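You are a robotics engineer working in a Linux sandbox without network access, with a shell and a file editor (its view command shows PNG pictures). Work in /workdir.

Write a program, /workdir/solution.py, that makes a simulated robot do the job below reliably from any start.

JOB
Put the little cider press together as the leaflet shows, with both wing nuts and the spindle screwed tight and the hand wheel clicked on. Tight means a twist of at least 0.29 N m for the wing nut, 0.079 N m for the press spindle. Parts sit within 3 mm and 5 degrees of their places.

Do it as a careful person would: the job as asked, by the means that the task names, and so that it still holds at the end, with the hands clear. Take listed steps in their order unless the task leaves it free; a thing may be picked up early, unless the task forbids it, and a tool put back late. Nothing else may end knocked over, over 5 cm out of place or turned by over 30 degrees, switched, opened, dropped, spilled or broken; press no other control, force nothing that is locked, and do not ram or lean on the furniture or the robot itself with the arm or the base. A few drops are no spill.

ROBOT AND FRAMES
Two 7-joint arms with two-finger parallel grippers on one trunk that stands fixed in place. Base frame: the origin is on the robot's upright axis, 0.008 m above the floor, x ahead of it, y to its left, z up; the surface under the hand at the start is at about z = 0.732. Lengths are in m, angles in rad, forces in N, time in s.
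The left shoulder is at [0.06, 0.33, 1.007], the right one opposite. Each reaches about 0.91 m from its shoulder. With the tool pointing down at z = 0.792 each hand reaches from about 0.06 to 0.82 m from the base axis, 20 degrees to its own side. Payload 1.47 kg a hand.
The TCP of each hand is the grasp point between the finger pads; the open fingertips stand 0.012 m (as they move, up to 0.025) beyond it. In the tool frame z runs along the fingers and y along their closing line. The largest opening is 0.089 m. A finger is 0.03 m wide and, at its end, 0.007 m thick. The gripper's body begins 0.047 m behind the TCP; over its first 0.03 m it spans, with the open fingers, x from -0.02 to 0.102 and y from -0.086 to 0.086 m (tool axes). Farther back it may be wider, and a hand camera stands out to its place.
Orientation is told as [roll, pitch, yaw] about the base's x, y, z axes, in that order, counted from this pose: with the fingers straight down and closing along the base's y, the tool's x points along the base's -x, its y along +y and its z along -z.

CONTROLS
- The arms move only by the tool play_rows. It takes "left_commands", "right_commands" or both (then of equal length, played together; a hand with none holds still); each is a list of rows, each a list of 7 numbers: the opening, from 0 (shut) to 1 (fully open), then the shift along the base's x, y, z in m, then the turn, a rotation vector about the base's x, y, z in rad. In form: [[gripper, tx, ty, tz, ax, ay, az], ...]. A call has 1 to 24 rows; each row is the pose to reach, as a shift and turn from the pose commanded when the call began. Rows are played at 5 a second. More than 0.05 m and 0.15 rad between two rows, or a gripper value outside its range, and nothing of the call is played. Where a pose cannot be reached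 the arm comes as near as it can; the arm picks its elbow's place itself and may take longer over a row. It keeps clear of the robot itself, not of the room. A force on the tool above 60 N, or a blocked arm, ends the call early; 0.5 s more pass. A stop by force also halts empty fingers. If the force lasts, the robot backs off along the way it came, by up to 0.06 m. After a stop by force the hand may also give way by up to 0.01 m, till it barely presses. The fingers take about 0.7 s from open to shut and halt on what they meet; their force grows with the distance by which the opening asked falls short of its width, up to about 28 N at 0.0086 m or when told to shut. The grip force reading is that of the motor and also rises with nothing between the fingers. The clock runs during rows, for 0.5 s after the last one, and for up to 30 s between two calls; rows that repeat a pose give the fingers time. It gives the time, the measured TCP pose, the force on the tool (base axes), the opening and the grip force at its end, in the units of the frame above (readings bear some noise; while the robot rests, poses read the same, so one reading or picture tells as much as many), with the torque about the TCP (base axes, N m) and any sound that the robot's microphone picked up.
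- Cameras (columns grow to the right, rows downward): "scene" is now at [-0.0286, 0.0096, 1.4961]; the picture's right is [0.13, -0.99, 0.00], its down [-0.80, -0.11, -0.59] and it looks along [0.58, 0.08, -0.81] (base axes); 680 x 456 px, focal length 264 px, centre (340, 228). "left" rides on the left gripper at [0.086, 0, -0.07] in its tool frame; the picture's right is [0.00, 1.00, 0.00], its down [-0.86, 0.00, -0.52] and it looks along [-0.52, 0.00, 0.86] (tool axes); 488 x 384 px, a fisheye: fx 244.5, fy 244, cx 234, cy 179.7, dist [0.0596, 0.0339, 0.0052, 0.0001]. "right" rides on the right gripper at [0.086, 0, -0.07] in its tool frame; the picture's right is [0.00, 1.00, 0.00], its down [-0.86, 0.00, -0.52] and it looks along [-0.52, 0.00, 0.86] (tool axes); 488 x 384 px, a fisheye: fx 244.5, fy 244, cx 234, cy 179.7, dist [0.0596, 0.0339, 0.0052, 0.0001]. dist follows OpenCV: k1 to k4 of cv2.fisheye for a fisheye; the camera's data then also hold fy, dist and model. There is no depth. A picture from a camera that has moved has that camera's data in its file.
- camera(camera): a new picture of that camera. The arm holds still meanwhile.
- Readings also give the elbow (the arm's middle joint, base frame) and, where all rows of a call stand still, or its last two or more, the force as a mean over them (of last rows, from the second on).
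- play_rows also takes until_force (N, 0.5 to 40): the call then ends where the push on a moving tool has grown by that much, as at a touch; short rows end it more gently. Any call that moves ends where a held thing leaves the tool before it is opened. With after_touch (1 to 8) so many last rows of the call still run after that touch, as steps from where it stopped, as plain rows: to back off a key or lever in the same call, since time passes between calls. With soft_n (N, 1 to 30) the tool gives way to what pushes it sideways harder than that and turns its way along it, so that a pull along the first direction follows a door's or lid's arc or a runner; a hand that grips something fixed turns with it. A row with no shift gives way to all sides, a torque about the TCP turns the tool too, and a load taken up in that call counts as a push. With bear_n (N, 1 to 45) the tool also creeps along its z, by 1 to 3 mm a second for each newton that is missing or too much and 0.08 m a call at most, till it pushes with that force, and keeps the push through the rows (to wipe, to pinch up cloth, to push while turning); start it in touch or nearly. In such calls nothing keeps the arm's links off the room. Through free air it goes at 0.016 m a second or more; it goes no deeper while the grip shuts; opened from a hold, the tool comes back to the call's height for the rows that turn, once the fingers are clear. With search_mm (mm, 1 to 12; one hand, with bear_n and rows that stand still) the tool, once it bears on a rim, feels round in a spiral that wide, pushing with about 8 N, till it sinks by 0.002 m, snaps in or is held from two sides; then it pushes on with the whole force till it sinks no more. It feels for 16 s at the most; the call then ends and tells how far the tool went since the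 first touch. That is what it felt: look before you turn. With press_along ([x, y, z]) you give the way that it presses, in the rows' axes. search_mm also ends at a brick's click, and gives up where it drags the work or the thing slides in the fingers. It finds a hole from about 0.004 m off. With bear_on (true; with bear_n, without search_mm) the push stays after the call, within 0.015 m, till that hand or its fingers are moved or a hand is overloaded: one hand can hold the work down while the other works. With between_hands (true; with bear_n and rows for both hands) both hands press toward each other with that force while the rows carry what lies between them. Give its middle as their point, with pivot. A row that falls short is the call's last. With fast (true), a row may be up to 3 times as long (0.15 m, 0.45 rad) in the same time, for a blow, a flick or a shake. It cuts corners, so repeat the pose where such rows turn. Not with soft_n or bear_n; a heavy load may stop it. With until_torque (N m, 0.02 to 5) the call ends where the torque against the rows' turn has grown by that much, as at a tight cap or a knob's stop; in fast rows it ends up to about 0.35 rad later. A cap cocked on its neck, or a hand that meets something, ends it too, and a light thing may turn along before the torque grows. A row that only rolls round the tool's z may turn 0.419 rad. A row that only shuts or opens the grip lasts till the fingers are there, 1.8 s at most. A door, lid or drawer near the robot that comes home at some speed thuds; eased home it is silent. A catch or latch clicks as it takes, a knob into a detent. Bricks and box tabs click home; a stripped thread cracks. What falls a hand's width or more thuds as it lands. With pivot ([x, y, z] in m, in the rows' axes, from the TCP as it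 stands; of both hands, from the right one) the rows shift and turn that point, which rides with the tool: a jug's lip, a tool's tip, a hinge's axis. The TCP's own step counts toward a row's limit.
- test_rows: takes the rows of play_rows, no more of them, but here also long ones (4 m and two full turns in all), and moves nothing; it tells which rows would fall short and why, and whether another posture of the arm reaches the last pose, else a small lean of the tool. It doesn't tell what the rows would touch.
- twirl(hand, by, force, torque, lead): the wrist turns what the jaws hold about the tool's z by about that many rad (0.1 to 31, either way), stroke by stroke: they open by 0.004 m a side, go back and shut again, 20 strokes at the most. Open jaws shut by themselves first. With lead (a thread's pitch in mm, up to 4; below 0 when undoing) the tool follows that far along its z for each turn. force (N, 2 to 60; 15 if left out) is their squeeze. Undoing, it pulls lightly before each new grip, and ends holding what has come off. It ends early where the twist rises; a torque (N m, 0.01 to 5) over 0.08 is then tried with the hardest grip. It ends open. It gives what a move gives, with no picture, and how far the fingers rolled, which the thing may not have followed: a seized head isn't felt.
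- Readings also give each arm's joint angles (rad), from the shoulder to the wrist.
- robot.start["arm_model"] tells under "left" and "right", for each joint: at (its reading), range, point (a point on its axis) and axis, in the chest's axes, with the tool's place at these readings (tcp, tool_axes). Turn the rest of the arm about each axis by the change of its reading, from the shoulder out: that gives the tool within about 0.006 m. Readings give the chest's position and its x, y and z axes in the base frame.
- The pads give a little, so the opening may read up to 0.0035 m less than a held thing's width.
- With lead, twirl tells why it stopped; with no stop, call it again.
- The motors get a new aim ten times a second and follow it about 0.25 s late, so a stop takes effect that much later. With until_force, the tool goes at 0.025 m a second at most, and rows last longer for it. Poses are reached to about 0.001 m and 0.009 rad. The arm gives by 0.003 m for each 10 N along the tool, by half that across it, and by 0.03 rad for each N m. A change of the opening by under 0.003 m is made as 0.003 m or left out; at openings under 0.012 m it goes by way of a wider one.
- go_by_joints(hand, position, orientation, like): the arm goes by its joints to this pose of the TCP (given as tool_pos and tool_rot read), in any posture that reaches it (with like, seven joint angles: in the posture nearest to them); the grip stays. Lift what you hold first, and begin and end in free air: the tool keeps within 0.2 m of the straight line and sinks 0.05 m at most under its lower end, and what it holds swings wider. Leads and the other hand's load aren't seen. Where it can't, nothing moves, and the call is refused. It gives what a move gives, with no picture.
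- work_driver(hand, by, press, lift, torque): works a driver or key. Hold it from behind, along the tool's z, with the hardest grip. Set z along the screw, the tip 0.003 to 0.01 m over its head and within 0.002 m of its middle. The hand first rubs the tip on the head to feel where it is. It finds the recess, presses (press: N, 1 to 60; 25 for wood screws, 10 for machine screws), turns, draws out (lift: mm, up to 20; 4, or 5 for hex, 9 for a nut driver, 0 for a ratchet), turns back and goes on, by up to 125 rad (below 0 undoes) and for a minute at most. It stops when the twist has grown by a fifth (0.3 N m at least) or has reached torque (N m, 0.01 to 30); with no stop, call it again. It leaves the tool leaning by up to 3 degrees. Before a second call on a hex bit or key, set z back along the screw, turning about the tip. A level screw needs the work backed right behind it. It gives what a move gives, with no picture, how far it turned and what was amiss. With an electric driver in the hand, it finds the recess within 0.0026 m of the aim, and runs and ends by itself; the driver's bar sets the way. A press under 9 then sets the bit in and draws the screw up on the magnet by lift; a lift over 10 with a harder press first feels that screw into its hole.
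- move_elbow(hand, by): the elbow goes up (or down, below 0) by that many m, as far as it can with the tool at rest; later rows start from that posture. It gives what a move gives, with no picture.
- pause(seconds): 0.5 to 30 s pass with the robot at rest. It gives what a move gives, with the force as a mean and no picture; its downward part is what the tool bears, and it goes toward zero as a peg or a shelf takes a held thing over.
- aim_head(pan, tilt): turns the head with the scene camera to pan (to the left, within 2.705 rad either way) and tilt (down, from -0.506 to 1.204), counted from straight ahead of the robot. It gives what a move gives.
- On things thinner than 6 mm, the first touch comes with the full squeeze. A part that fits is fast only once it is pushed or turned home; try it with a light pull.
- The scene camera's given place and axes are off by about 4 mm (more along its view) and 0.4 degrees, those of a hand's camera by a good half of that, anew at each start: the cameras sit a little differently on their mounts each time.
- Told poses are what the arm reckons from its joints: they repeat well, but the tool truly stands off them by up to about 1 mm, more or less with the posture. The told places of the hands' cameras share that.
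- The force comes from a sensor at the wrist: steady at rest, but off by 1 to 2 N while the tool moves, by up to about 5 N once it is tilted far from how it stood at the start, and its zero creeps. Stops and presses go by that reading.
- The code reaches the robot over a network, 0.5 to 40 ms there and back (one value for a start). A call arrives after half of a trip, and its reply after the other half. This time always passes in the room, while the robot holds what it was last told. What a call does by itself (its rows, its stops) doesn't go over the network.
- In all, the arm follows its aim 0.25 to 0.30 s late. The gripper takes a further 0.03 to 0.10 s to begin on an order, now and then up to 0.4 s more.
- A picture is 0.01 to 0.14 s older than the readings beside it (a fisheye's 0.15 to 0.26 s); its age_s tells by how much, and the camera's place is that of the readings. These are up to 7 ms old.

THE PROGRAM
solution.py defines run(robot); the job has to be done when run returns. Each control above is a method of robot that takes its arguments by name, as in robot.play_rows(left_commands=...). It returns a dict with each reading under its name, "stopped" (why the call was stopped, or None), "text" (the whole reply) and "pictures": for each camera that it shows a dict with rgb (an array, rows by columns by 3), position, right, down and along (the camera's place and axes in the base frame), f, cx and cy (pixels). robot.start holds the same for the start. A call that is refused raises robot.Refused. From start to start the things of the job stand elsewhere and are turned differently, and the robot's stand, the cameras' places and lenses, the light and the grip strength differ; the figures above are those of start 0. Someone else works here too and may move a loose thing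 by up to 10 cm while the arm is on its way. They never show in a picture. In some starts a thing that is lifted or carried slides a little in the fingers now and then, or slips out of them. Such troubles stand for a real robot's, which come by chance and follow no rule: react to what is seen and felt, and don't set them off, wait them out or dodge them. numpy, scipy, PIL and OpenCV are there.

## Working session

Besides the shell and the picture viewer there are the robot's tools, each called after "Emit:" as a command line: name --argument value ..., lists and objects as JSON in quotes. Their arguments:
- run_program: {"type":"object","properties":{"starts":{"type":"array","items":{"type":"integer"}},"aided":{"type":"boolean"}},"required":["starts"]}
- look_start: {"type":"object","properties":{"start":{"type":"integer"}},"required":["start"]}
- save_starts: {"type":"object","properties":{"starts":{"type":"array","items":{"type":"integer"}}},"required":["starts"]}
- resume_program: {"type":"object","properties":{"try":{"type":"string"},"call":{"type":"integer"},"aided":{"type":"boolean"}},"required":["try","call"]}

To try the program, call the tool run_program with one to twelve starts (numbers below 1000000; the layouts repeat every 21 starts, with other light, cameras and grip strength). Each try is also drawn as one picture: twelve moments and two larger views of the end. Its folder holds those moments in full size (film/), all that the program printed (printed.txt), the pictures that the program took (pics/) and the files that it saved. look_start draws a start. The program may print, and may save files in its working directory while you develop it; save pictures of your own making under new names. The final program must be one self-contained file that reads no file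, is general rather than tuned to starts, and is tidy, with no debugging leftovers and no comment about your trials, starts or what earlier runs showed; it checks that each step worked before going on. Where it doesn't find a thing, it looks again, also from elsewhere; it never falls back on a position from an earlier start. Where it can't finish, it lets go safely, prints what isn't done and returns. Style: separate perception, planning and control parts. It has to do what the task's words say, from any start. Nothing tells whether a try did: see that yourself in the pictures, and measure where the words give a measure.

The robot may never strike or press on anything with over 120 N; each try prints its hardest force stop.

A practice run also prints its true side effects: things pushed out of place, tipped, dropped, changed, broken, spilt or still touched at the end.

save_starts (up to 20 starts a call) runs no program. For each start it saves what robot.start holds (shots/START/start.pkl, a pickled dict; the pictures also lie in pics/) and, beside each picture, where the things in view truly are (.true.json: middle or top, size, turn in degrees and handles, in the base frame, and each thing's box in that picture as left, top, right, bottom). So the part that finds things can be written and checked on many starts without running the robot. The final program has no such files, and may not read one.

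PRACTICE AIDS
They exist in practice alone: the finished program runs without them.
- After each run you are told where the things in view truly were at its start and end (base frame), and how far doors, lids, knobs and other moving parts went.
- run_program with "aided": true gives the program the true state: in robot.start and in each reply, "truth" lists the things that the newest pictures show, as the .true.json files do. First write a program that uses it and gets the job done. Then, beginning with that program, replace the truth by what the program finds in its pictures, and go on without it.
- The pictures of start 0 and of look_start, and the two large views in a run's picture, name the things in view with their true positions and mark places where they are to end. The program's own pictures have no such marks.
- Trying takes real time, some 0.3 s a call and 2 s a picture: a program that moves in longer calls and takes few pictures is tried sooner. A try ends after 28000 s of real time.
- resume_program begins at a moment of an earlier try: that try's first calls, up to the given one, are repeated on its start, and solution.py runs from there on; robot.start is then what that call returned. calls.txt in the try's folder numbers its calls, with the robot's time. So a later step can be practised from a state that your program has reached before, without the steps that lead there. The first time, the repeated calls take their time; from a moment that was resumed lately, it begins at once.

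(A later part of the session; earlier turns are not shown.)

```bash
cd /workdir && cat src/66_grasps.py
```

```text
class Grasp:
    """A way to take a part: the tool's pose, the width between the pads, and the openings before and after.

    The pads may close further than that width by its slack. A scraping grasp holds the part with the
    very ends of the fingers, which have to touch the table for it.
    """

    def __init__(self, tool, width, opening, cost=0.0, release=None, slack=4 * MM, scraping=False):
        self.tool, self.width, self.opening, self.cost = tool, width, opening, cost
        self.release, self.slack, self.scraping = release or opening, slack, scraping


def pinch(point, yaw, lean, width, drop, offset=0.0):
    """The tool pose at which the pads close on the point, their lowest corner drop below it."""
    sin, cos = abs(math.sin(lean)), math.cos(lean)
    inset = min(0.015, 1.5 * drop / (cos + 1.5 * sin))
    depth = (drop - inset * sin) / cos
    return tool_pose(point, yaw, lean) @ shift(np.sign(lean) * (0.015 - inset) + offset, 0, depth - fingertip(width))


AROUND = np.arange(24) * PI / 12


def round_grasps(frame, height, width, drops, leans):
    return [Grasp(frame @ pinch((0, 0, height), yaw, lean, width, drop), width, width + 0.018,
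                  abs(lean) + 100 * (drops[0] - drop))
            for yaw in AROUND for lean in leans for drop in drops]


def stave_grasps(frame):
    return [Grasp(frame @ pinch((0, 0, 0.092), yaw, lean, STAVE_THICKNESS, 0.014, offset), STAVE_THICKNESS, 0.024,
                  0.8 * abs(lean) + 30 * abs(offset), release=0.016)
            for yaw in (PI / 2, -PI / 2) for lean in (-0.2, -0.1, 0, 0.1, 0.2, 0.3, 0.4)
            for offset in np.array([-12, -8, -4, -2, 0, 2, 4, 8, 12]) * MM]


def hoop_grasps(frame):
    return [Grasp(frame @ around @ pinch((0.0685, 0, 0.016), yaw, 0, 0.016, 0.008), 0.016, 0.034, release=0.026)
            for around in turns(12) for yaw in (PI / 2, -PI / 2)]


def beam_grasps(frame):
    return [Grasp(frame @ pinch((x, 0, 0.012), yaw, lean, BEAM_WIDTH, drop), BEAM_WIDTH, opening,
                  2 * abs(lean) + 100 * (0.0105 - drop) + 20 * (0.048 - opening) + 100 * abs(x))
            for x in (0, -0.037, 0.037) for yaw in (0, PI) for lean in (0, 0.15, 0.3)
            for drop in (0.0105, 0.007) for opening in (0.048, 0.038)]


LEANS = (-0.45, -0.3, -0.15, 0, 0.15, 0.3, 0.45, 0.6, 0.75, 0.9)


def lying_grasps(point, direction, width, drops, openings):
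    """Grasps of a lying part, the fingers closing level and square to the direction."""
    return [Grasp(pinch(point, heading(direction) + side, lean, width, drop, offset), width, opening,
                  0.5 * abs(lean) + 100 * (drops[0] - drop) + 50 * abs(offset) + 40 * (openings[0] - opening))
            for side in (0, PI) for lean in LEANS
            for drop in drops for opening in openings for offset in ((0, -8 * MM, 8 * MM) if lean == 0 else (0,))]


def nut_grasps(frame, shallow):
    """A nut is held by both wing tips; if one of them is down, that takes a shallow grasp."""
    dip, width = abs(frame[2, 0]) * NUT_SPAN / 2, NUT_SPAN * norm(frame[:2, 0])
    tips, across = carry(frame, (0, 0, 0.017)) - dip * Z, np.cross(frame[:3, 0], Z)
    if dip < 3 * MM:
        drops = [0.012, 0.008] if frame[2, 2] > 0.9 else [0.0078, 0.005] if shallow else [0.0078]
        return lying_grasps(tips, across, width, drops, [0.06, 0.054])
    return [Grasp(pinch(tips, heading(across) + side, 0, width, 0), width, 0.052, slack=2.5 * MM, scraping=True)
            for side in (0, PI) if shallow]


def rough_grasps(thing, risk):
    """Grasps from all sides that close on whatever lies between the pads, up to a risk that it gets away.

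    That risk grows where the pads don't meet the part opposite each other, or only with their rims.
    """
    skin, middle, options = carry(thing.frame, thing.shape.skin), thing.middle, []
    first = heading(np.cross(thing.frame[:3, 2], Z) if thing.tilt > 0.3 else thing.frame[:3, 0])
    full, tip = min(middle[2] - skin[:, 2].min(), 0.016), fingertip(0.03)
    offsets = [offset for offset in (0, -0.008, 0.008, -0.025, 0.025) if abs(offset) < 0.4 * np.ptp(skin, axis=0).max()]
    for yaw, lean, drop, offset in itertools.product(first + AROUND, LEANS, (full - MM, full / 2, full / 5), offsets):
        tool = pinch(middle - offset * bearing(yaw), yaw, lean, 0.03, drop)
        local = carry(inverse(tool), skin)
        between = local[(np.abs(local[:, 0]) < 0.014) & (local[:, 2] < tip - 2 * MM)]
        inner = between[(np.abs(between[:, 0]) < 0.009) & (between[:, 2] < tip - 4.5 * MM)]
        if len(inner) < 8:
            continue
        low, high = between[:, 1].min(), between[:, 1].max()
        one, other = between[between[:, 1] < low + MM], between[between[:, 1] > high - MM]
        width = 2 * MM * round((high - low) / (2 * MM))
        skew = np.linalg.norm(one[:, None, ::2] - other[:, ::2], axis=2).min() / max(width, MM)
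        doubt = max(skew, 300 * (high - low - np.ptp(inner[:, 1])))
        if width < 0.06 and doubt < risk:
            tool = tool @ shift(0, (low + high) / 2, tip - fingertip(width))
            cost = 3 * doubt + 0.3 * abs(lean) + 100 * (full - drop) + 20 * abs(offset)
            options += [Grasp(tool, width, width + play, cost + 40 * (0.014 - play), slack=width - 3 * MM)
                        for play in (0.014, 0.008)]
    return options


def grasps(thing, shallow=False):
    """The ways to take a part so that it sits exactly in the fingers; shallow ones are good for a short way only."""
    frame = thing.frame
    if thing.name == "plate":
        return round_grasps(frame, 0.014, 0.016, [0.007], [0, 0.25])
    if thing.name == "ram":
        return round_grasps(frame, 0.105, 0.025, [0.018], [0, 0.2, 0.4])
    if thing.name == "wheel":
        return round_grasps(frame, 0.011, 2 * WHEEL_RADIUS, [0.0095, 0.006], [0, 0.25, 0.5, 0.7])
    if thing.name == "spindle":
        return lying_grasps(carry(frame, (0, 0, 0.008)), frame[:3, 2], 0.0288, [0.0125, 0.009, 0.004], [0.046, 0.038])
    if thing.name == "nut":
        return nut_grasps(frame, shallow)
    return {"stave": stave_grasps, "hoop": hoop_grasps, "beam": beam_grasps}[thing.name](frame)


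HOVER, APPROACH, STANDOFF = 0.04, 0.012, 0.12


def load_points(opening, shape=None, hold=None):
    """Points all over the hand and what it holds, in the tool frame."""
    points = hand_points(round(opening, 3))
    return points if shape is None else np.vstack([points, carry(hold, np.vstack([shape.points, *shape.hulls]))])


def grasp_room(relief, tools, openings):
    """The gap that the hand leaves at each tool pose, with the opening that belongs to it."""
    room = np.zeros(len(tools))
    for opening in set(openings):
        chosen = np.array(openings) == opening
        room[chosen] = relief.room(np.array(tools)[chosen], load_points(opening), -0.4 * MM)
    return room


def rate(room, ease):
    """How good a tool pose is that leaves the given gap and lets the arm work with the given ease."""
    return np.where((room >= 0) & (ease > 0), 1.5 * np.sqrt(np.clip(room / 0.0075, 0, 1)) + 2 * np.minimum(ease, 0.45), -99)


class Transfer:
    """A plan to take a part with a grasp and to bring it to a place."""

    def __init__(self, thing, grasp, place, score):
        self.thing, self.grasp, self.place, self.score = thing, grasp, place, score


def rate_grasps(layout, kinematics, thing, options):
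    tools = [grasp.tool for grasp in options]
    room = np.minimum(grasp_room(layout.relief(), tools, [grasp.opening for grasp in options]),
                      grasp_room(layout.relief([thing]), tools, [grasp.width for grasp in options]))
    ease = np.minimum(kinematics.ease(tools), kinematics.ease([raised(tool, HOVER + 0.02) for tool in tools]))
    return rate(room, ease) - [grasp.cost for grasp in options]


def rate_places(relief, kinematics, tools, openings, depth):
    """Rates tool poses at which a part is let go; the camera should look down on the work."""
    tools, openings = np.array(tools), np.array(openings)
    ease, room = kinematics.ease(tools), np.full(len(tools), -1.0)
    ease[ease > 0] = np.minimum(ease[ease > 0], kinematics.ease([raised(tool, depth + 0.03) for tool in tools[ease > 0]]))
    room[ease > 0] = grasp_room(relief, tools[ease > 0], list(openings[ease > 0]))
    return rate(room, ease) + 1.5 * np.minimum(tools[:, 2, 0] - tools[:, 2, 2], 1.0)


def plan_transfer(layout, kinematics, thing, options, places, depth):
    """The best way for an arm to take the part and bring it to one of the places, lowering it by depth, or None."""
    scores = rate_grasps(layout, kinematics, thing, options)
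    numbers = [i for i in np.argsort(-scores) if scores[i] > -9]
    pairs = list(itertools.product(numbers[:70], places))
    if not pairs:
        return None
    relief, to_part = layout.relief([thing]), inverse(thing.frame)
    tools = [place @ to_part @ options[i].tool for i, place in pairs]
    totals = rate_places(relief, kinematics, tools, [options[i].release for i, _ in pairs], depth)
    totals += [scores[i] - 0.1 * norm(difference(thing.frame, place)[3:]) for i, place in pairs]
    for best in np.argsort(-totals)[:12]:
        number, place = pairs[best]
        if totals[best] < -9:
            break
        start, goal = raised(options[number].tool, HOVER), raised(tools[best], depth + APPROACH)
        points = load_points(options[number].width, thing.shape, inverse(options[number].tool) @ thing.frame)
        try:
            plan_route(kinematics, relief, start, kinematics.postures([start])[0][0, 6], goal, points)
        except Trouble:
            continue
        return Transfer(thing, options[number], place, totals[best])
    return None


def meeting_places(shoulder):
    """Poses high between the arms at which a part's underside faces away from the shoulder's side."""
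    return [shift(0.48, 0, 1.14) @ turn(X, -np.sign(shoulder[1]) * PI / 2) @ around for around in turns(12)]


def plan_handover(kinematics, thing, other_hand):
    """The best grasp of a part in the air that keeps clear of the points of the hand that holds it."""
    options, tree = grasps(thing), KDTree(other_hand)
    tools = np.array([grasp.tool for grasp in options])
    ease = np.minimum(kinematics.ease(tools), kinematics.ease(tools @ shift(z=-STANDOFF)))
    room = [tree.query(carry(grasp.tool, load_points(grasp.width)), distance_upper_bound=0.02)[0].min() for grasp in options]
    scores = rate(np.array(room) - 5 * MM, ease) - [grasp.cost for grasp in options]
    if scores.max() < -9:
        raise Trouble(f"the {thing.name} cannot be handed over")
    return options[int(np.argmax(scores))]


def plan_turning(kinematics, home, thread):
    """The best upright tool pose for screwing a part down to its home, and its score."""
    centre = home[:3, 3] + Z * (thread.height + fingertip(0.024))
    tools = [tool_pose(centre, heading((home @ around)[:3, 0])) for around in turns(thread.count)]
    angles, ease = kinematics.postures(tools)
    scores = np.where(ease > 0, np.minimum(ease, 0.5) - 0.1 * np.abs(kinematics.roll_sense * angles[:, 6] + 1.9), -99)
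    return tools[int(np.argmax(scores))], scores.max()


def plan_righting(layout, kinematics, stave):
    """A loose grasp around a stave's top, and around the hoop if that is on, which stands the stave up; or None."""
    hooped = any(part.name == "hoop" for part in layout.mounted)
    middle, width, opening = (0.0027, 0.0175, 0.038) if hooped else (0, 0.012, 0.034)
    options = list(itertools.product((PI / 2, -PI / 2), np.arange(-0.4, 0.55, 0.05), (0, -3 * MM, 3 * MM)))
    tools = [layout.pan @ stave.seat.frame @ pinch((middle, 0, 0.094), yaw, lean, width, 0.01, offset)
             for yaw, lean, offset in options]
    scores = rate_places(layout.relief(), kinematics, tools, [opening] * len(tools), 0.01)
    best = int(np.argmax(scores - [2 * abs(lean) + 100 * abs(offset) for _, lean, offset in options]))
    return Grasp(tools[best], width, opening) if scores[best] > -9 else None


def footprint(shape, frame):
    """The convex outline of a shape from above."""
    return cv2.convexHull(carry(frame, np.vstack(shape.hulls))[:, :2].astype(np.float32))


def gap(outline, other):
    """The distance between two convex outlines; zero if they overlap."""
    if cv2.intersectConvexConvex(outline, other)[0] > 0:
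        return 0.0
    return min(abs(cv2.pointPolygonTest(a, tuple(map(float, corner)), True))
               for a, b in ((outline, other), (other, outline)) for corner in b[:, 0])


def neighbours(layout, thing):
    """The loose parts close to the thing, the closest first."""
    outline = footprint(thing.shape, thing.frame)
    gaps = {other: gap(outline, footprint(other.shape, other.frame))
            for other in layout.things if other.name in PARTS and other is not thing and not other.lost}
    return [other for other in sorted(gaps, key=gaps.get) if gaps[other] < 0.06]


def ways_to_move(thing):
    """Sets of grasps, each with the pose over the table in which to let the thing go; the best come first."""
    axis, tipping = thing.frame[:3, 2], thing.kind.tipping
    level = bearing(heading(axis))

    def resting(direction):
        frame = aligned(pose(axes=thing.frame[:3, :3]), direction)
        return raised(frame, -lowest(frame, thing.shape.skin))

    rests = [resting(Z + math.tan(share * tipping) * level) for share in (0, 0.4, 0.7, 1)] if tipping else [thing.kind.rest]
    exact = grasps(thing, shallow=True)
    yield from itertools.product([exact], rests)
    yield from itertools.product([rough_grasps(thing, 0.35)], rests)
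    yield from itertools.product([exact, rough_grasps(thing, 2.0)], map(resting, (level if abs(axis[2]) < 0.7 else axis * Z, axis)))


def spare_places(layout, thing, rest, keep_clear, shoulder):
    """Free places near an arm where the part can rest in that way, clear of the given outlines as well.

    A lying part's top must not point at the shoulder, for the wrist could not turn so as to take it up again.
    """
    sign = np.sign(shoulder[1])
    outlines = [footprint(*item) for item in layout.placed([thing])] + list(keep_clear)
    spots = [shift(x, sign * y, layout.table) for x in np.arange(0.33, 0.7, 0.03) for y in np.arange(0.12, 0.56, 0.03)]
    spots.sort(key=lambda spot: norm(spot[:2, 3] - (0.47, sign * 0.33)))
    places = []
    for border, spot, around in itertools.product((0.05, 0.03, 0.012), spots, turns(8)):
        place = spot @ around @ rest
        outline = footprint(thing.shape, place)
        (near, right), (_, left) = outline[:, 0].min(0), outline[:, 0].max(0)
        if (near > 0.28 and right > -0.48 and left < 0.64 and place[:2, 2] @ unit(shoulder[:2] - spot[:2, 3]) < 0.8
                and all(gap(outline, other) > border for other in outlines)):
            places.append(place)
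        if len(places) >= 24:
            break
    return places


def viewpoints(layout, kinematics, now, target, distance, count, variety=0.5):
    """Tool poses from which the hand's camera sees the target well, each from another side."""
    sight = carry(turn(Y, -0.42), Z * distance) + (0.086, 0, -0.07)
    options = np.array([tool_pose(target, yaw, lean) @ pose(-sight - Z * extra)
                        for yaw in AROUND for lean in (0.0, 0.2, 0.4, 0.6, 0.8) for extra in (0, 0.04, 0.08, 0.14)])
    eyes = options[:, :3, :3] @ (0.086, 0, -0.07) + options[:, :3, 3] - target
    points = np.vstack([load_points(opening) for opening in (0, FULL_OPENING / 2, FULL_OPENING)])
    room = layout.relief().room(options, points, 0.025)
    scores = rate(room - 0.015, kinematics.ease(options)) + 2 * unit(eyes)[:, 2]
    scores += 0.3 * options[:, :3, 1] @ now[:3, 1] - 3 * np.linalg.norm(eyes, axis=1) / distance
    chosen = []
    while len(chosen) < count and scores.max() > -50:
        best = int(np.argmax(scores))
        chosen.append(options[best])
        scores -= 1.5 * np.exp(-np.sum((unit(eyes) - unit(eyes[best])) ** 2, 1) / 0.45 ** 2)
        scores -= variety * np.exp(-np.sum((options[:, :3, 1] - options[best, :3, 1]) ** 2, 1))
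    return chosen


def search_points(layout, last):
    """Where to look for a part that was last at a point: on whatever stands there, and then farther and farther off."""
    low = layout.table + 0.03
    top = layout.relief().heights(last + [0.02 * bearing(angle) for angle in AROUND]).max()
    grid = [np.array([x, y, low]) for x in (0.34, 0.56, 0.78) for y in (-0.44, -0.2, 0.04, 0.28, 0.52)]
    below = [np.array([*last[:2], height]) for height in ([top, low] if low + 0.07 < top < last[2] + 0.02 else [low])]
    return below + sorted(grid, key=lambda point: norm(point - last))


def plan_pan_place(layout, shoulders):
    """Where to draw the pan so that both arms reach all of it; also its track and the parts that lie in it."""
    now, shape = layout.pan, layout.press()
    outlines = [(thing, footprint(thing.shape, thing.frame)) for thing in layout.things]
    here, best = footprint(shape, now), None
    spots = [now[:2, 3], *itertools.product(np.arange(0.44, 0.6, 0.015), np.arange(-0.075, 0.1, 0.015))]
    for spot in spots:
        place = pose((*spot, now[2, 3]), now[:3, :3])
        way = norm(place[:3, 3] - now[:3, 3])
        track = cv2.convexHull(np.vstack([here, footprint(shape, place)]))
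        leaving = cv2.convexHull(np.vstack([footprint(shape, moved(now, (place - now)[:3, 3] * 0.2)), footprint(shape, place)]))
        posts = carry(place, [(-POST_OFFSET, 0, 0), (POST_OFFSET, 0, 0)])[:, :2]
        blockers = [thing for thing, outline in outlines
                    if way > 0 and gap(leaving, outline) < min(0.012, gap(here, outline) + MM)
                    or thing.name in PARTS and np.linalg.norm(posts - thing.position[:2], axis=1).min() < 0.1]
        stretch = max(norm(place[:2, 3] - shoulder[:2]) for shoulder in shoulders)
        cost = (12 * max(0.0, stretch - 0.56) + way + 0.25 * (way > 0)
                + sum(0.6 if thing.name in PARTS else 20 for thing in blockers))
        if best is None or cost < best[0]:
            best = cost, place, track, blockers
    return best[1:]


def plan_drag(layout, kinematics, place):
    """The first and last tool pose for drawing the pan by its ring with shut fingers, and a score."""
    start, end = layout.pan[:3, 3], place[:3, 3]
    ahead = unit(end - start)
    angles = list(itertools.product(AROUND, (0.0, 0.2)))
    firsts = [pinch(start + 0.02 * ahead + Z * RING_TOP, yaw, lean, 0, 0.013) for yaw, lean in angles]
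    lasts = [moved(first, end - start + 0.022 * ahead) for first in firsts]
    room = np.minimum(layout.relief().room(firsts, load_points(0)), layout.relief(press=False).room(lasts, load_points(0)))
    ease = np.min([kinematics.ease(tools) for tools in (firsts, lasts, [raised(tool, 0.12) for tool in firsts])], axis=0)
    scores = rate(room, ease) + [abs(bearing(yaw) @ ahead) - 2 * lean for yaw, lean in angles]
    for best in np.argsort(-scores)[:12]:
        if scores[best] > -9 and kinematics.follows(straight(firsts[best], lasts[best]), kinematics.postures([firsts[best]])[0][0, 6]):
            return scores[best], firsts[best], lasts[best]
    return -99, None, None
```

```bash
cd /workdir && cat src/72_hand.py src/35_kinds.py
```

```text
class Hand(Arm):
    """An arm that knows the table, and what it holds."""

    def __init__(self, robot, side, readings, layout):
        super().__init__(robot, side, readings)
        self.layout = layout
        self.load = None
        self.grasp = None
        self.taken_from = None
        self.first_hold = None
        self.held_width = 0.0
        sign = 1 if side == "left" else -1
        self.parking = tool_pose((0.33, sign * 0.56, 1.06), PI + sign * 0.7)
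        self.junction = tool_pose((0.42, sign * 0.3, 1.1), PI)

    def points(self):
        if self.load is None:
            return load_points(self.asked)
        return load_points(self.grasp.width, self.load.shape, self.load.frame)

    def play(self, poses, **options):
        reply = super().play(poses, **options)
        if self.load is not None and (self.opening < self.held_width / 2 or "left the tool" in str(reply["stopped"])):
            thing, self.load = self.load, None
            thing.frame, thing.lost = self.pose @ thing.frame, True
            self.layout.things.append(thing)
            raise Trouble(f"the {thing.name} has slipped out of the fingers")
        return reply

    def is_near(self, goal):
        twist = difference(self.pose, goal)
        return norm(twist[:3]) < 5 * MM and norm(twist[3:]) < 0.04

    def height_over(self, goal):
        return self.pose[2, 3] - goal[2, 3]

    def route(self, goal):
        """A free way to the goal, if need be by way of the junction."""
        plan = functools.partial(plan_route, self.kinematics, self.layout.relief(), points=self.points())
        try:
            return plan(self.pose, self.roll, goal)
        except Shortfall:
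            roll = self.kinematics.postures([self.junction])[0][0, 6]
            return plan(self.pose, self.roll, self.junction) + plan(self.junction, roll, goal)

    def follow(self, path, **options):
        """Runs through poses that should be free."""
        reply = self.play(path, **options)
        if reply["stopped"] or norm(self.force) > 15:
            raise Surprise(f"the {self.side} hand met something on its way")

    def travel(self, goal, opening=None):
        """Goes to the goal clear of everything, feeling its way once it is down among the loose things."""
        if opening is not None:
            self.asked = min(self.asked, opening)
        points, lofty = self.points(), self.layout.table + CRUISE - 0.02
        if abs(self.joints[2]) > 0.45:
            path = self.route(goal)
            for index in np.nonzero(self.layout.relief().room(path, points, 0.035) > 17 * MM)[0]:
                if lowest(path[index], points) > lofty:
                    self.follow(path[:index + 1] + [path[index]])
                    with contextlib.suppress(Trouble):
                        self.raise_elbow()
                    break
        for _ in range(3):
            path = self.route(goal)
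            brisk = list(path)
            while len(brisk) > 1 and above(brisk[-2], goal) and lowest(brisk[-1], points) < lofty:
                brisk.pop()
            self.follow(brisk + brisk[-1:])
            if len(brisk) < len(path) and self.is_near(brisk[-1]):
                self.follow(straight(self.pose, goal, 0.02), until_force=7)
            if self.is_near(goal):
                break
        else:
            self.kinematics.dead_ends.append(goal)
            raise Shortfall(f"the {self.side} arm falls short")
        if opening is not None and opening > self.asked:
            self.grip(opening)

    def rise(self, height, step=0.02):
        self.play(straight(self.pose, raised(self.pose, height), step) + [raised(self.pose, height)])

    def lower(self, goal, force, beyond=0.0, step=2.5 * MM):
        """Feels its way down to the goal, or so far beyond it, and returns how far above the goal it stopped."""
        self.move(raised(goal, -beyond), step, until_force=force)
        return self.height_over(goal)

    def park(self):
        if not self.is_near(self.parking):
            self.travel(self.parking)

    def look_at(self, target, distance, count, variety=0.5):
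        """Pictures of the target from several sides."""
        views = []
        for goal in viewpoints(self.layout, self.kinematics, self.pose, target, distance, count + 2, variety):
            if len(views) < count:
                with contextlib.suppress(Shortfall):
                    self.travel(goal, None if self.load else FULL_OPENING)
                    views.append(self.look())
        if not views:
            raise Shortfall(f"the {self.side} camera finds no place to look from")
        return views

    def can_reach(self, goal):
        try:
            return bool(self.route(goal))
        except Shortfall:
            return False

    def pick(self, thing, grasp):
        """Takes the thing, after a last look from right above."""
        self.travel(raised(grasp.tool, HOVER), grasp.opening)
        thing.doubtful = True
        shape = thing.shape.amid(thing.frame, self.layout.around(thing))
        view = self.look()
        fit = fit_resting([view], thing.kind, thing.frame, 1.5 * MM, (6, 4, 3, 2, 1.5), shape)
        if fit.support < 0.25:
            thing.lost = True
            raise Trouble(f"the {thing.name} is not where it was")
        goal = level_change(thing.frame, fit.frame) @ grasp.tool
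        thing.frame = fit.frame
        self.settle_at(raised(goal, HOVER - 0.012), tolerance=0.8 * MM)
        if self.lower(goal, 5) > 2 * MM:
            raise Surprise(f"the fingers met something on their way to the {thing.name}")
        if grasp.scraping:
            goal = raised(goal, self.lower(goal, 2, 8 * MM, MM) + fingertip(grasp.width) - fingertip(grasp.opening) - 0.6 * MM)
        self.settle_at(goal, tolerance=0.9 * MM)
        if not -grasp.slack < self.grip(grasp.width - 4 * MM if grasp.scraping else 0) - grasp.width < 4 * MM:
            self.grip(grasp.opening)
            thing.lost = True
            raise Trouble(f"the fingers did not get hold of the {thing.name}")
        thing.colour = colour_of(view, thing.shape, thing.frame)
        self.layout.things.remove(thing)
        self.taken_from = thing.frame
        self.note_hold(thing, grasp, shift(y=-(inverse(self.pose) @ goal)[1, 3]) @ inverse(self.pose) @ thing.frame)
        self.rise(HOVER - 0.01)

    def note_hold(self, thing, grasp, hold):
        """Notes the thing as the load; its frame is then its pose in the tool's axes."""
        self.load, self.grasp, self.held_width = thing, grasp, self.opening
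        self.first_hold = thing.frame = hold

    def take_over(self, giver):
        """Takes the other hand's load from below, and from then on counts that side as its top."""
        thing = giver.load
        over = Thing(thing.kind, giver.pose @ thing.frame @ thing.kind.flip)
        grasp = plan_handover(self.kinematics, over, carry(giver.pose, load_points(giver.grasp.width)))
        self.travel(grasp.tool @ shift(z=-STANDOFF), grasp.opening)
        if self.move(grasp.tool, 0.01, until_force=5)["stopped"] or abs(self.grip(0) - grasp.width) > 4 * MM:
            self.draw_back(grasp.opening)
            raise Trouble(f"the {self.side} hand did not get hold of the {thing.name}")
        giver.load, self.taken_from = None, giver.taken_from
        self.note_hold(thing, grasp, inverse(self.pose) @ over.frame)
        giver.draw_back(giver.grasp.opening)

    def draw_back(self, opening):
        self.grip(opening)
        self.move(self.pose @ shift(z=-STANDOFF), 0.02)

    def release(self):
        """Lets go of the load, rises clear of it and returns it at the pose where it was left."""
        thing, self.load = self.load, None
        thing.frame = self.pose @ thing.frame
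        self.layout.things.append(thing)
        self.grip(self.grasp.release)
        self.rise(HOVER)
        return thing

    def check_hold(self):
        """Looks how the load now sits in the fingers, and returns the picture."""
        view = self.look()
        fit = fit_held(view, self.load.shape, self.first_hold)
        swung = fit_swung(view, self.load.shape, self.first_hold) if fit.support < 0.35 else fit
        if swung.support > max(0.46, fit.support + 0.2):
            self.load.frame = self.first_hold = swung.frame
        elif fit.support > 0.25:
            self.load.frame = fit.frame
        return view

    def set_down(self, place):
        """Lowers the load until it touches; a scraping grasp bears no touch, and lets go just before."""
        self.travel(raised(place @ inverse(self.load.frame), 0.02))
        self.check_hold()
        goal = place @ inverse(self.load.frame)
        if self.grasp.scraping:
            self.lower(raised(goal, 2.5 * MM), 3)
        elif self.lower(goal, 4, 8 * MM) > 3 * MM:
            self.lower(goal, 6, 8 * MM)
        thing = self.release()
        thing.frame = raised(thing.frame, place[2, 3] - thing.position[2])
        thing.tip_upright()
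        thing.lost = abs(self.held_width - self.grasp.width) > 4 * MM

    def insert(self, seat, place):
        """Guides the load into its seat; place is the pose on the pan at which it is to be let go."""
        layout, enough = self.layout, min(seat.depth / 2, 7.5 * MM)
        self.travel(raised(layout.pan @ place @ inverse(self.load.frame), seat.depth + APPROACH))
        for attempt in range(4):
            view = self.check_hold()
            layout.follow_pan([view], (self.load.shape, view.tool @ self.load.frame))
            goal = layout.pan @ place @ inverse(self.load.frame)
            if norm(difference(self.pose, goal)[3:]) > 0.2:
                raise Trouble(f"the {self.load.name} has turned in the fingers")
            self.settle_at(raised(goal, seat.depth + 4 * MM), self.load.position)
            unloaded = self.force
            entered = self.feel_in(goal, max(enough, seat.depth - seat.fall - 8.5 * MM), seat.beyond)
            if self.height_over(goal) > enough + seat.fall and (entered or attempt > 1):
                self.rest(8, bear_n=10, search_mm=4, press_along=[0, 0, -1])
            if -4.5 * MM < self.height_over(goal) <= enough + seat.fall:
                if self.height_over(goal) > enough:
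                    self.settle_at(raised(goal, self.height_over(goal) + 1.5 * MM))
                return self.centre(place) if seat.roomy else self.ease_off(unloaded)
            self.rise(seat.depth + APPROACH - self.height_over(goal), 0.01)
        raise Trouble(f"the {self.load.name} does not go in")

    def feel_in(self, goal, rim, beyond):
        """Lowers the tool toward the goal and tells whether it got below the rim, a height over the goal.

        Where the load catches, it is lifted a little and tried again close beside that spot.
        """
        unloaded = self.force
        self.lower(goal, 5, beyond, 1.5 * MM)
        pushed = heading(self.force - unloaded)
        for sixth in (0, 1, -1, 2, -2, 3):
            if self.height_over(goal) > rim:
                aim = moved(goal, 1.3 * MM * bearing(pushed + sixth * PI / 3))
                self.settle_at(raised(aim, self.height_over(goal) + 3 * MM), self.load.position)
                self.lower(aim, 5, beyond, 1.5 * MM)
        return self.height_over(goal) <= rim

    def centre(self, place):
        """Looks how far the load, down in its seat, is off its place on the pan, and shifts it there."""
        layout, load = self.layout, self.load
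        for _ in range(3):
            view = self.look()
            layout.follow_pan([view], (load.shape, view.tool @ load.frame))
            home = layout.pan @ place
            shape = load.shape.amid(home, layout.around(load, home[:3, 3]))
            fit = fit_resting([view], load.kind, home, 2 * MM, shape=shape)
            goal = moved(self.pose, (home - fit.frame)[:3, 3] * (1, 1, 0))
            if fit.support < 0.3 or norm(goal - self.pose) < 0.7 * MM:
                break
            self.settle_at(raised(goal, 2 * MM), load.position)
            self.settle_at(goal, load.position)

    def drag_pan(self, first, last, place):
        """Draws the pan to the place with shut fingers inside its ring, from the first tool pose to the last."""
        self.travel(first, 0)
        stopped = self.move(last, 2.5 * MM, bear_n=3)["stopped"]
        self.layout.pan = moved(place, (self.pose - last)[:3, 3] * (1, 1, 0))
        self.move(moved(self.pose, (0 if stopped else 0.02) * unit(first[:3, 3] - last[:3, 3]) + 0.004 * Z), 0.01)
        if stopped:
            raise Surprise("the pan did not slide all the way")

    def enclose(self, grasp):
        """Closes the fingers to the grasp's width for a moment."""
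        self.travel(raised(grasp.tool, HOVER - 0.012), grasp.opening)
        if self.lower(grasp.tool, 3) < 2 * MM:
            self.settle_at(grasp.tool)
            for opening in (grasp.width + 0.012, grasp.width + 0.005, grasp.width, grasp.width + 0.008):
                self.grip(opening)
        self.rise(HOVER)

    def screw_tight(self, part, tool):
        """Screws the part, which stands under the tool pose, home by half turns until it is tight."""
        thread = THREADS[part.name]
        if self.lower(tool, 4) > 2 * MM:
            raise Trouble(f"the fingers do not get down around the {part.name}")
        self.settle_at(tool)
        for _ in range(24):
            if self.roll_left < 1.5:
                self.wind_back(tool[:3, 3])
            zero = self.torque[2]
            self.grip(thread.gap)
            reply = self.twist(min(PI, self.roll_left - 1.0), MM, until_torque=thread.onset)
            tight = bool(reply["stopped"]) and self.tighten(thread, zero)
            self.grip(thread.opening)
            if tight:
                return self.rise(HOVER)
            self.wind_back(tool[:3, 3])
        raise Trouble(f"the {part.name} does not get tight")

    def tighten(self, thread, zero):
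        """Grips firmly, turns on in small steps and tells whether the part then takes the thread's full twist.

        If the twist stalls, the press may be turning on the table, and the hand bears down to stop that.
        """
        if thread.lag:
            self.twist(-thread.lag, hold=1)
            self.grip(0)
        twists, spare = [], thread.spare
        while len(twists) < 40 and self.roll_left > 0.03:
            stalled = sum(twists[:len(twists) + spare - thread.spare]) > 7 * thread.twist
            self.twist(0.024, hold=2, **({"bear_n": 8} if stalled else {}))
            twists.append(self.torque[2] - zero)
            steady = sum(twists[-4:]) / 4
            if steady >= thread.twist or spare < thread.spare:
                spare -= 1
            if spare < 0 or twists[-1] > thread.twist + 0.3:
                return True
            if len(twists) >= 10 and steady < thread.onset / 2:
                break
        return False

    def wind_back(self, centre):
        """Turns the open hand back by half a turn, if the wrist has the room for it, and centres it anew."""
        change = np.array([0, 0, centre[2] - self.pose[2, 3], 0, 0, PI * (self.roll_left + PI < 2 * ROLL_LIMIT)])
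        self.play([nudged(self.pose, change * min(row / 11, 1)) for row in range(1, 13)], fast=True)
        self.settle_at(tool_pose(centre, tilt_and_yaw(self.pose)[1]), tolerance=MM)

    def has_clicked(self):
        return "snap" in self.sounds or "click" in self.sounds

    def press_on(self, top, forces):
        """Presses down on a point with shut fingers, harder and harder until a click is heard.

        The arm bends sideways as it pushes, so each push is shifted to take off the side load of the last.
        """
        tools = [tool_pose(top + Z * fingertip(0), yaw) for yaw in AROUND]
        scores = rate_places(self.layout.relief(), self.kinematics, [raised(tool, 0.01) for tool in tools], [0] * len(tools), 0)
        tool = tools[int(np.argmax(scores - [norm(difference(self.pose, tool)[3:]) for tool in tools]))]
        self.travel(raised(tool, 0.02), 0)
        self.lower(tool, 3, 0.01)
        self.sounds, unloaded, relief = "", self.force, np.zeros(3)
        for force in forces:
            if not self.has_clicked():
                self.play([moved(self.pose, relief * np.clip((row - 2) / 4, 0, 1)) for row in range(12)], bear_n=force)
                relief += 0.22 * MM * (self.force - unloaded) * (1, 1, 0)
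        self.rise(HOVER)


class Kind:
    """One sort of thing as it rests on a level surface.

    rest is its pose over that surface, and levels are the heights of the edges that mark it from
    above. These look the same after a turn by period (0 if it is round), and twins are the changes
    of pose that they hardly tell apart. A small part may also lie on the board or, with one of its
    slants, against it; its tint weighs red, green and blue so that it stands out against wood.
    After a fall the thing may also lie on its other faces. Let go at a tilt of up to tipping, it
    comes to stand upright. It is best looked at from its distance, and flip turns it upside down.
    """

    def __init__(self, name, shape, levels, period, rest=SAME, tint=None, twins=(SAME,), slants=(SAME,), faces=(),
                 tipping=0.0):
        self.name, self.shape, self.levels, self.period, self.rest = name, shape, levels, period, rest
        self.tint, self.twins, self.slants, self.faces, self.tipping = tint, twins, slants, faces, tipping
        self.distance = 0.19 if tint else 0.26
        self.flip = shift(z=levels[0]) @ turn(Y, PI)


def turns(count, period=2 * PI):
    return [turn(Z, period * i / count) for i in range(count)]


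LYING = turn(Y, PI / 2) @ turn(Z, PI / 2)
STEEL, BRASS = (-1.0, 0.0, 1.0), (-0.4, 1.4, -1.0)
KINDS = {kind.name: kind for kind in [
    Kind("pan", PAN, [RING_TOP], PI / 6, twins=turns(6, PI)),
    Kind("leaflet", LEAFLET, [0.004], 2 * PI),
    Kind("rack", FULL_RACK, [0.03, 0.11], PI),
    Kind("board", BOARD, [BOARD_HEIGHT, BLOCK_TOP], 2 * PI),
    Kind("stave", STAVE, [STAVE_LENGTH], PI, faces=[turn(Y, PI / 2), LYING]),
    Kind("hoop", HOOP, [HOOP_HEIGHT], 0, tipping=1.0),
    Kind("ram", RAM, [0.02, RAM_HEIGHT], 0, faces=[turn(Y, 1.7)], tipping=0.7),
    Kind("plate", PLATE, [0.005, PLATE_HEIGHT], 0, tipping=1.0),
    Kind("beam", BEAM, [BEAM_HEIGHT], PI, faces=[turn(X, PI / 2)], tipping=0.92),
    Kind("wheel", WHEEL, [WHEEL_HEIGHT], 0, tint=STEEL, faces=[LYING], tipping=0.9),
    Kind("spindle", SPINDLE, [0.016], 2 * PI, shift(z=COLLAR_RADIUS) @ LYING, STEEL,
         [np.eye(4), shift(z=COLLAR_HEIGHT) @ turn(Y, PI)], [turn(X, pitch) for pitch in (-0.5, -0.25, 0, 0.25, 0.5)]),
    Kind("nut", NUT, [0.011], 2 * PI, shift(z=0.009) @ LYING, BRASS,
         slants=[turn(X, pitch) @ turn(Z, roll) for pitch in (-0.3, 0, 0.3, 0.55) for roll in (-0.3, 0, 0.3)],
         faces=[SAME, LYING @ turn(X, 0.55)], tipping=0.55)]}


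PARTS = ("plate", "hoop", "ram", "beam", "nut", "spindle", "wheel")
BASKET = ("stave", "hoop", "ram")


class Thing:
    """A thing at a pose. It is doubtful until it has been seen from close by, and lost if it is not there.

    Its finds are the points at which searches for it have ended.
    """

    def __init__(self, kind, frame, shape=None):
        self.kind, self.frame, self.shape = kind, frame, shape or kind.shape
        self.doubtful, self.lost = kind.name in PARTS, False
        self.seat, self.colour, self.finds = None, None, []

    @property
    def name(self):
        return self.kind.name

    @property
    def position(self):
        return self.frame[:3, 3]

    @property
    def middle(self):
        return carry(self.frame, self.shape.middle)

    @property
    def tilt(self):
        return angle_between(self.frame[:3, 2], Z)

    def tip_upright(self):
        """Takes a thing that was let go at a slight tilt to have tipped upright about its lowest point."""
        if self.tilt < 1.2 * self.kind.tipping:
            foot = pose(min(carry(self.frame, self.shape.skin), key=lambda point: point[2]), self.frame[:3, :3])
            self.frame = aligned(foot, Z) @ inverse(foot) @ self.frame

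    def seen_at(self, frame):
        self.frame = frame @ self.kind.flip if self.name == "stave" and frame[2, 2] < 0 else frame
        self.doubtful = self.lost = False


class Seat:
    """Where a part comes to rest on the pan, and in how many turns about its axis it may.

    The hand guides it in by depth and feels on by beyond, or stops short if that is negative, as where a
    thread would jerk a held part. If the fingers get no further, it may be let go higher by its fall.
    It counts as seated if it then seems off by no more than aside, high and tilt. Faults are changes
    of pose by which it is apt to be off. A roomy seat does not centre the part by itself.
    """

    def __init__(self, name, frame, count, depth, beyond=8 * MM, fall=0.0, aside=4.5 * MM, high=3.5 * MM,
                 tilt=0.06, faults=(), roomy=False):
        self.name, self.frame, self.depth, self.beyond, self.fall = name, frame, depth, beyond, fall
        self.aside, self.high, self.tilt, self.faults, self.roomy = aside, high, tilt, faults, roomy
        self.places = [frame @ around for around in turns(count)]


class Thread:
    """How a part is screwed home.

    It has count grips all round, for fingertips at the height above the beam. The fingers clear it at
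    the opening and drive it at the gap, where it trails them by the angle lag. A twist over onset shows
    that it has run down; it is then turned on until it takes the full twist, and by spare steps more.
    """

    def __init__(self, count, height, opening, gap, lag, onset, twist, spare):
        self.count, self.height, self.opening, self.gap, self.lag = count, height, opening, gap, lag
        self.onset, self.twist, self.spare = onset, twist, spare


BEAM_TOP = SHOULDER + BEAM_HEIGHT
LEANING = [turn(Y, lean) for lean in (-0.08, -0.04, 0.04, 0.08)]
COCKED = [shift(z=0.008) @ turn(around[:3, 0], 0.1) for around in turns(6)]
PLATE_SEAT = Seat("plate", shift(z=PAN_FLOOR + MM), 8, 0.015, aside=2.2 * MM, faults=COCKED, roomy=True)
STAVE_SEATS = [Seat("stave", SLOTS[k], 2, 0.016, aside=6 * MM, high=8 * MM, tilt=0.125, faults=LEANING)
               for k in (0, 11, 5, 6, 1, 10, 4, 7, 2, 9, 3, 8)]
HOOP_SEAT = Seat("hoop", flat(Z * 0.112, PI / 12), 12, 0.018, fall=0.006, high=4 * MM, faults=COCKED)
RAM_SEAT = Seat("ram", shift(z=0.036), 12, 0.098, aside=2.2 * MM, roomy=True)
BEAM_SEAT = Seat("beam", shift(z=SHOULDER), 2, POST_TOP - SHOULDER)
NUT_SEATS = [Seat("nut", shift(x, 0, POST_TOP - 0.006), 24, 0.006, tilt=0.125) for x in (-POST_OFFSET, POST_OFFSET)]
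SPINDLE_SEAT = Seat("spindle", shift(z=BEAM_TOP + 0.009), 24, 0.022, beyond=-6 * MM, fall=0.006, tilt=0.125)
WHEEL_SEAT = Seat("wheel", shift(z=BEAM_TOP + COLLAR_HEIGHT), 12, 0.014)
SEATS = [PLATE_SEAT, *STAVE_SEATS, HOOP_SEAT, RAM_SEAT, BEAM_SEAT, *NUT_SEATS, SPINDLE_SEAT, WHEEL_SEAT]
THREADS = {"nut": Thread(2, 0.0155, 0.07, 0.024, 0.52, 0.15, 0.38, 5),
           "spindle": Thread(24, 0.004, 0.05, 0.0, 0.0, 0.08, 0.21, 1)}
```

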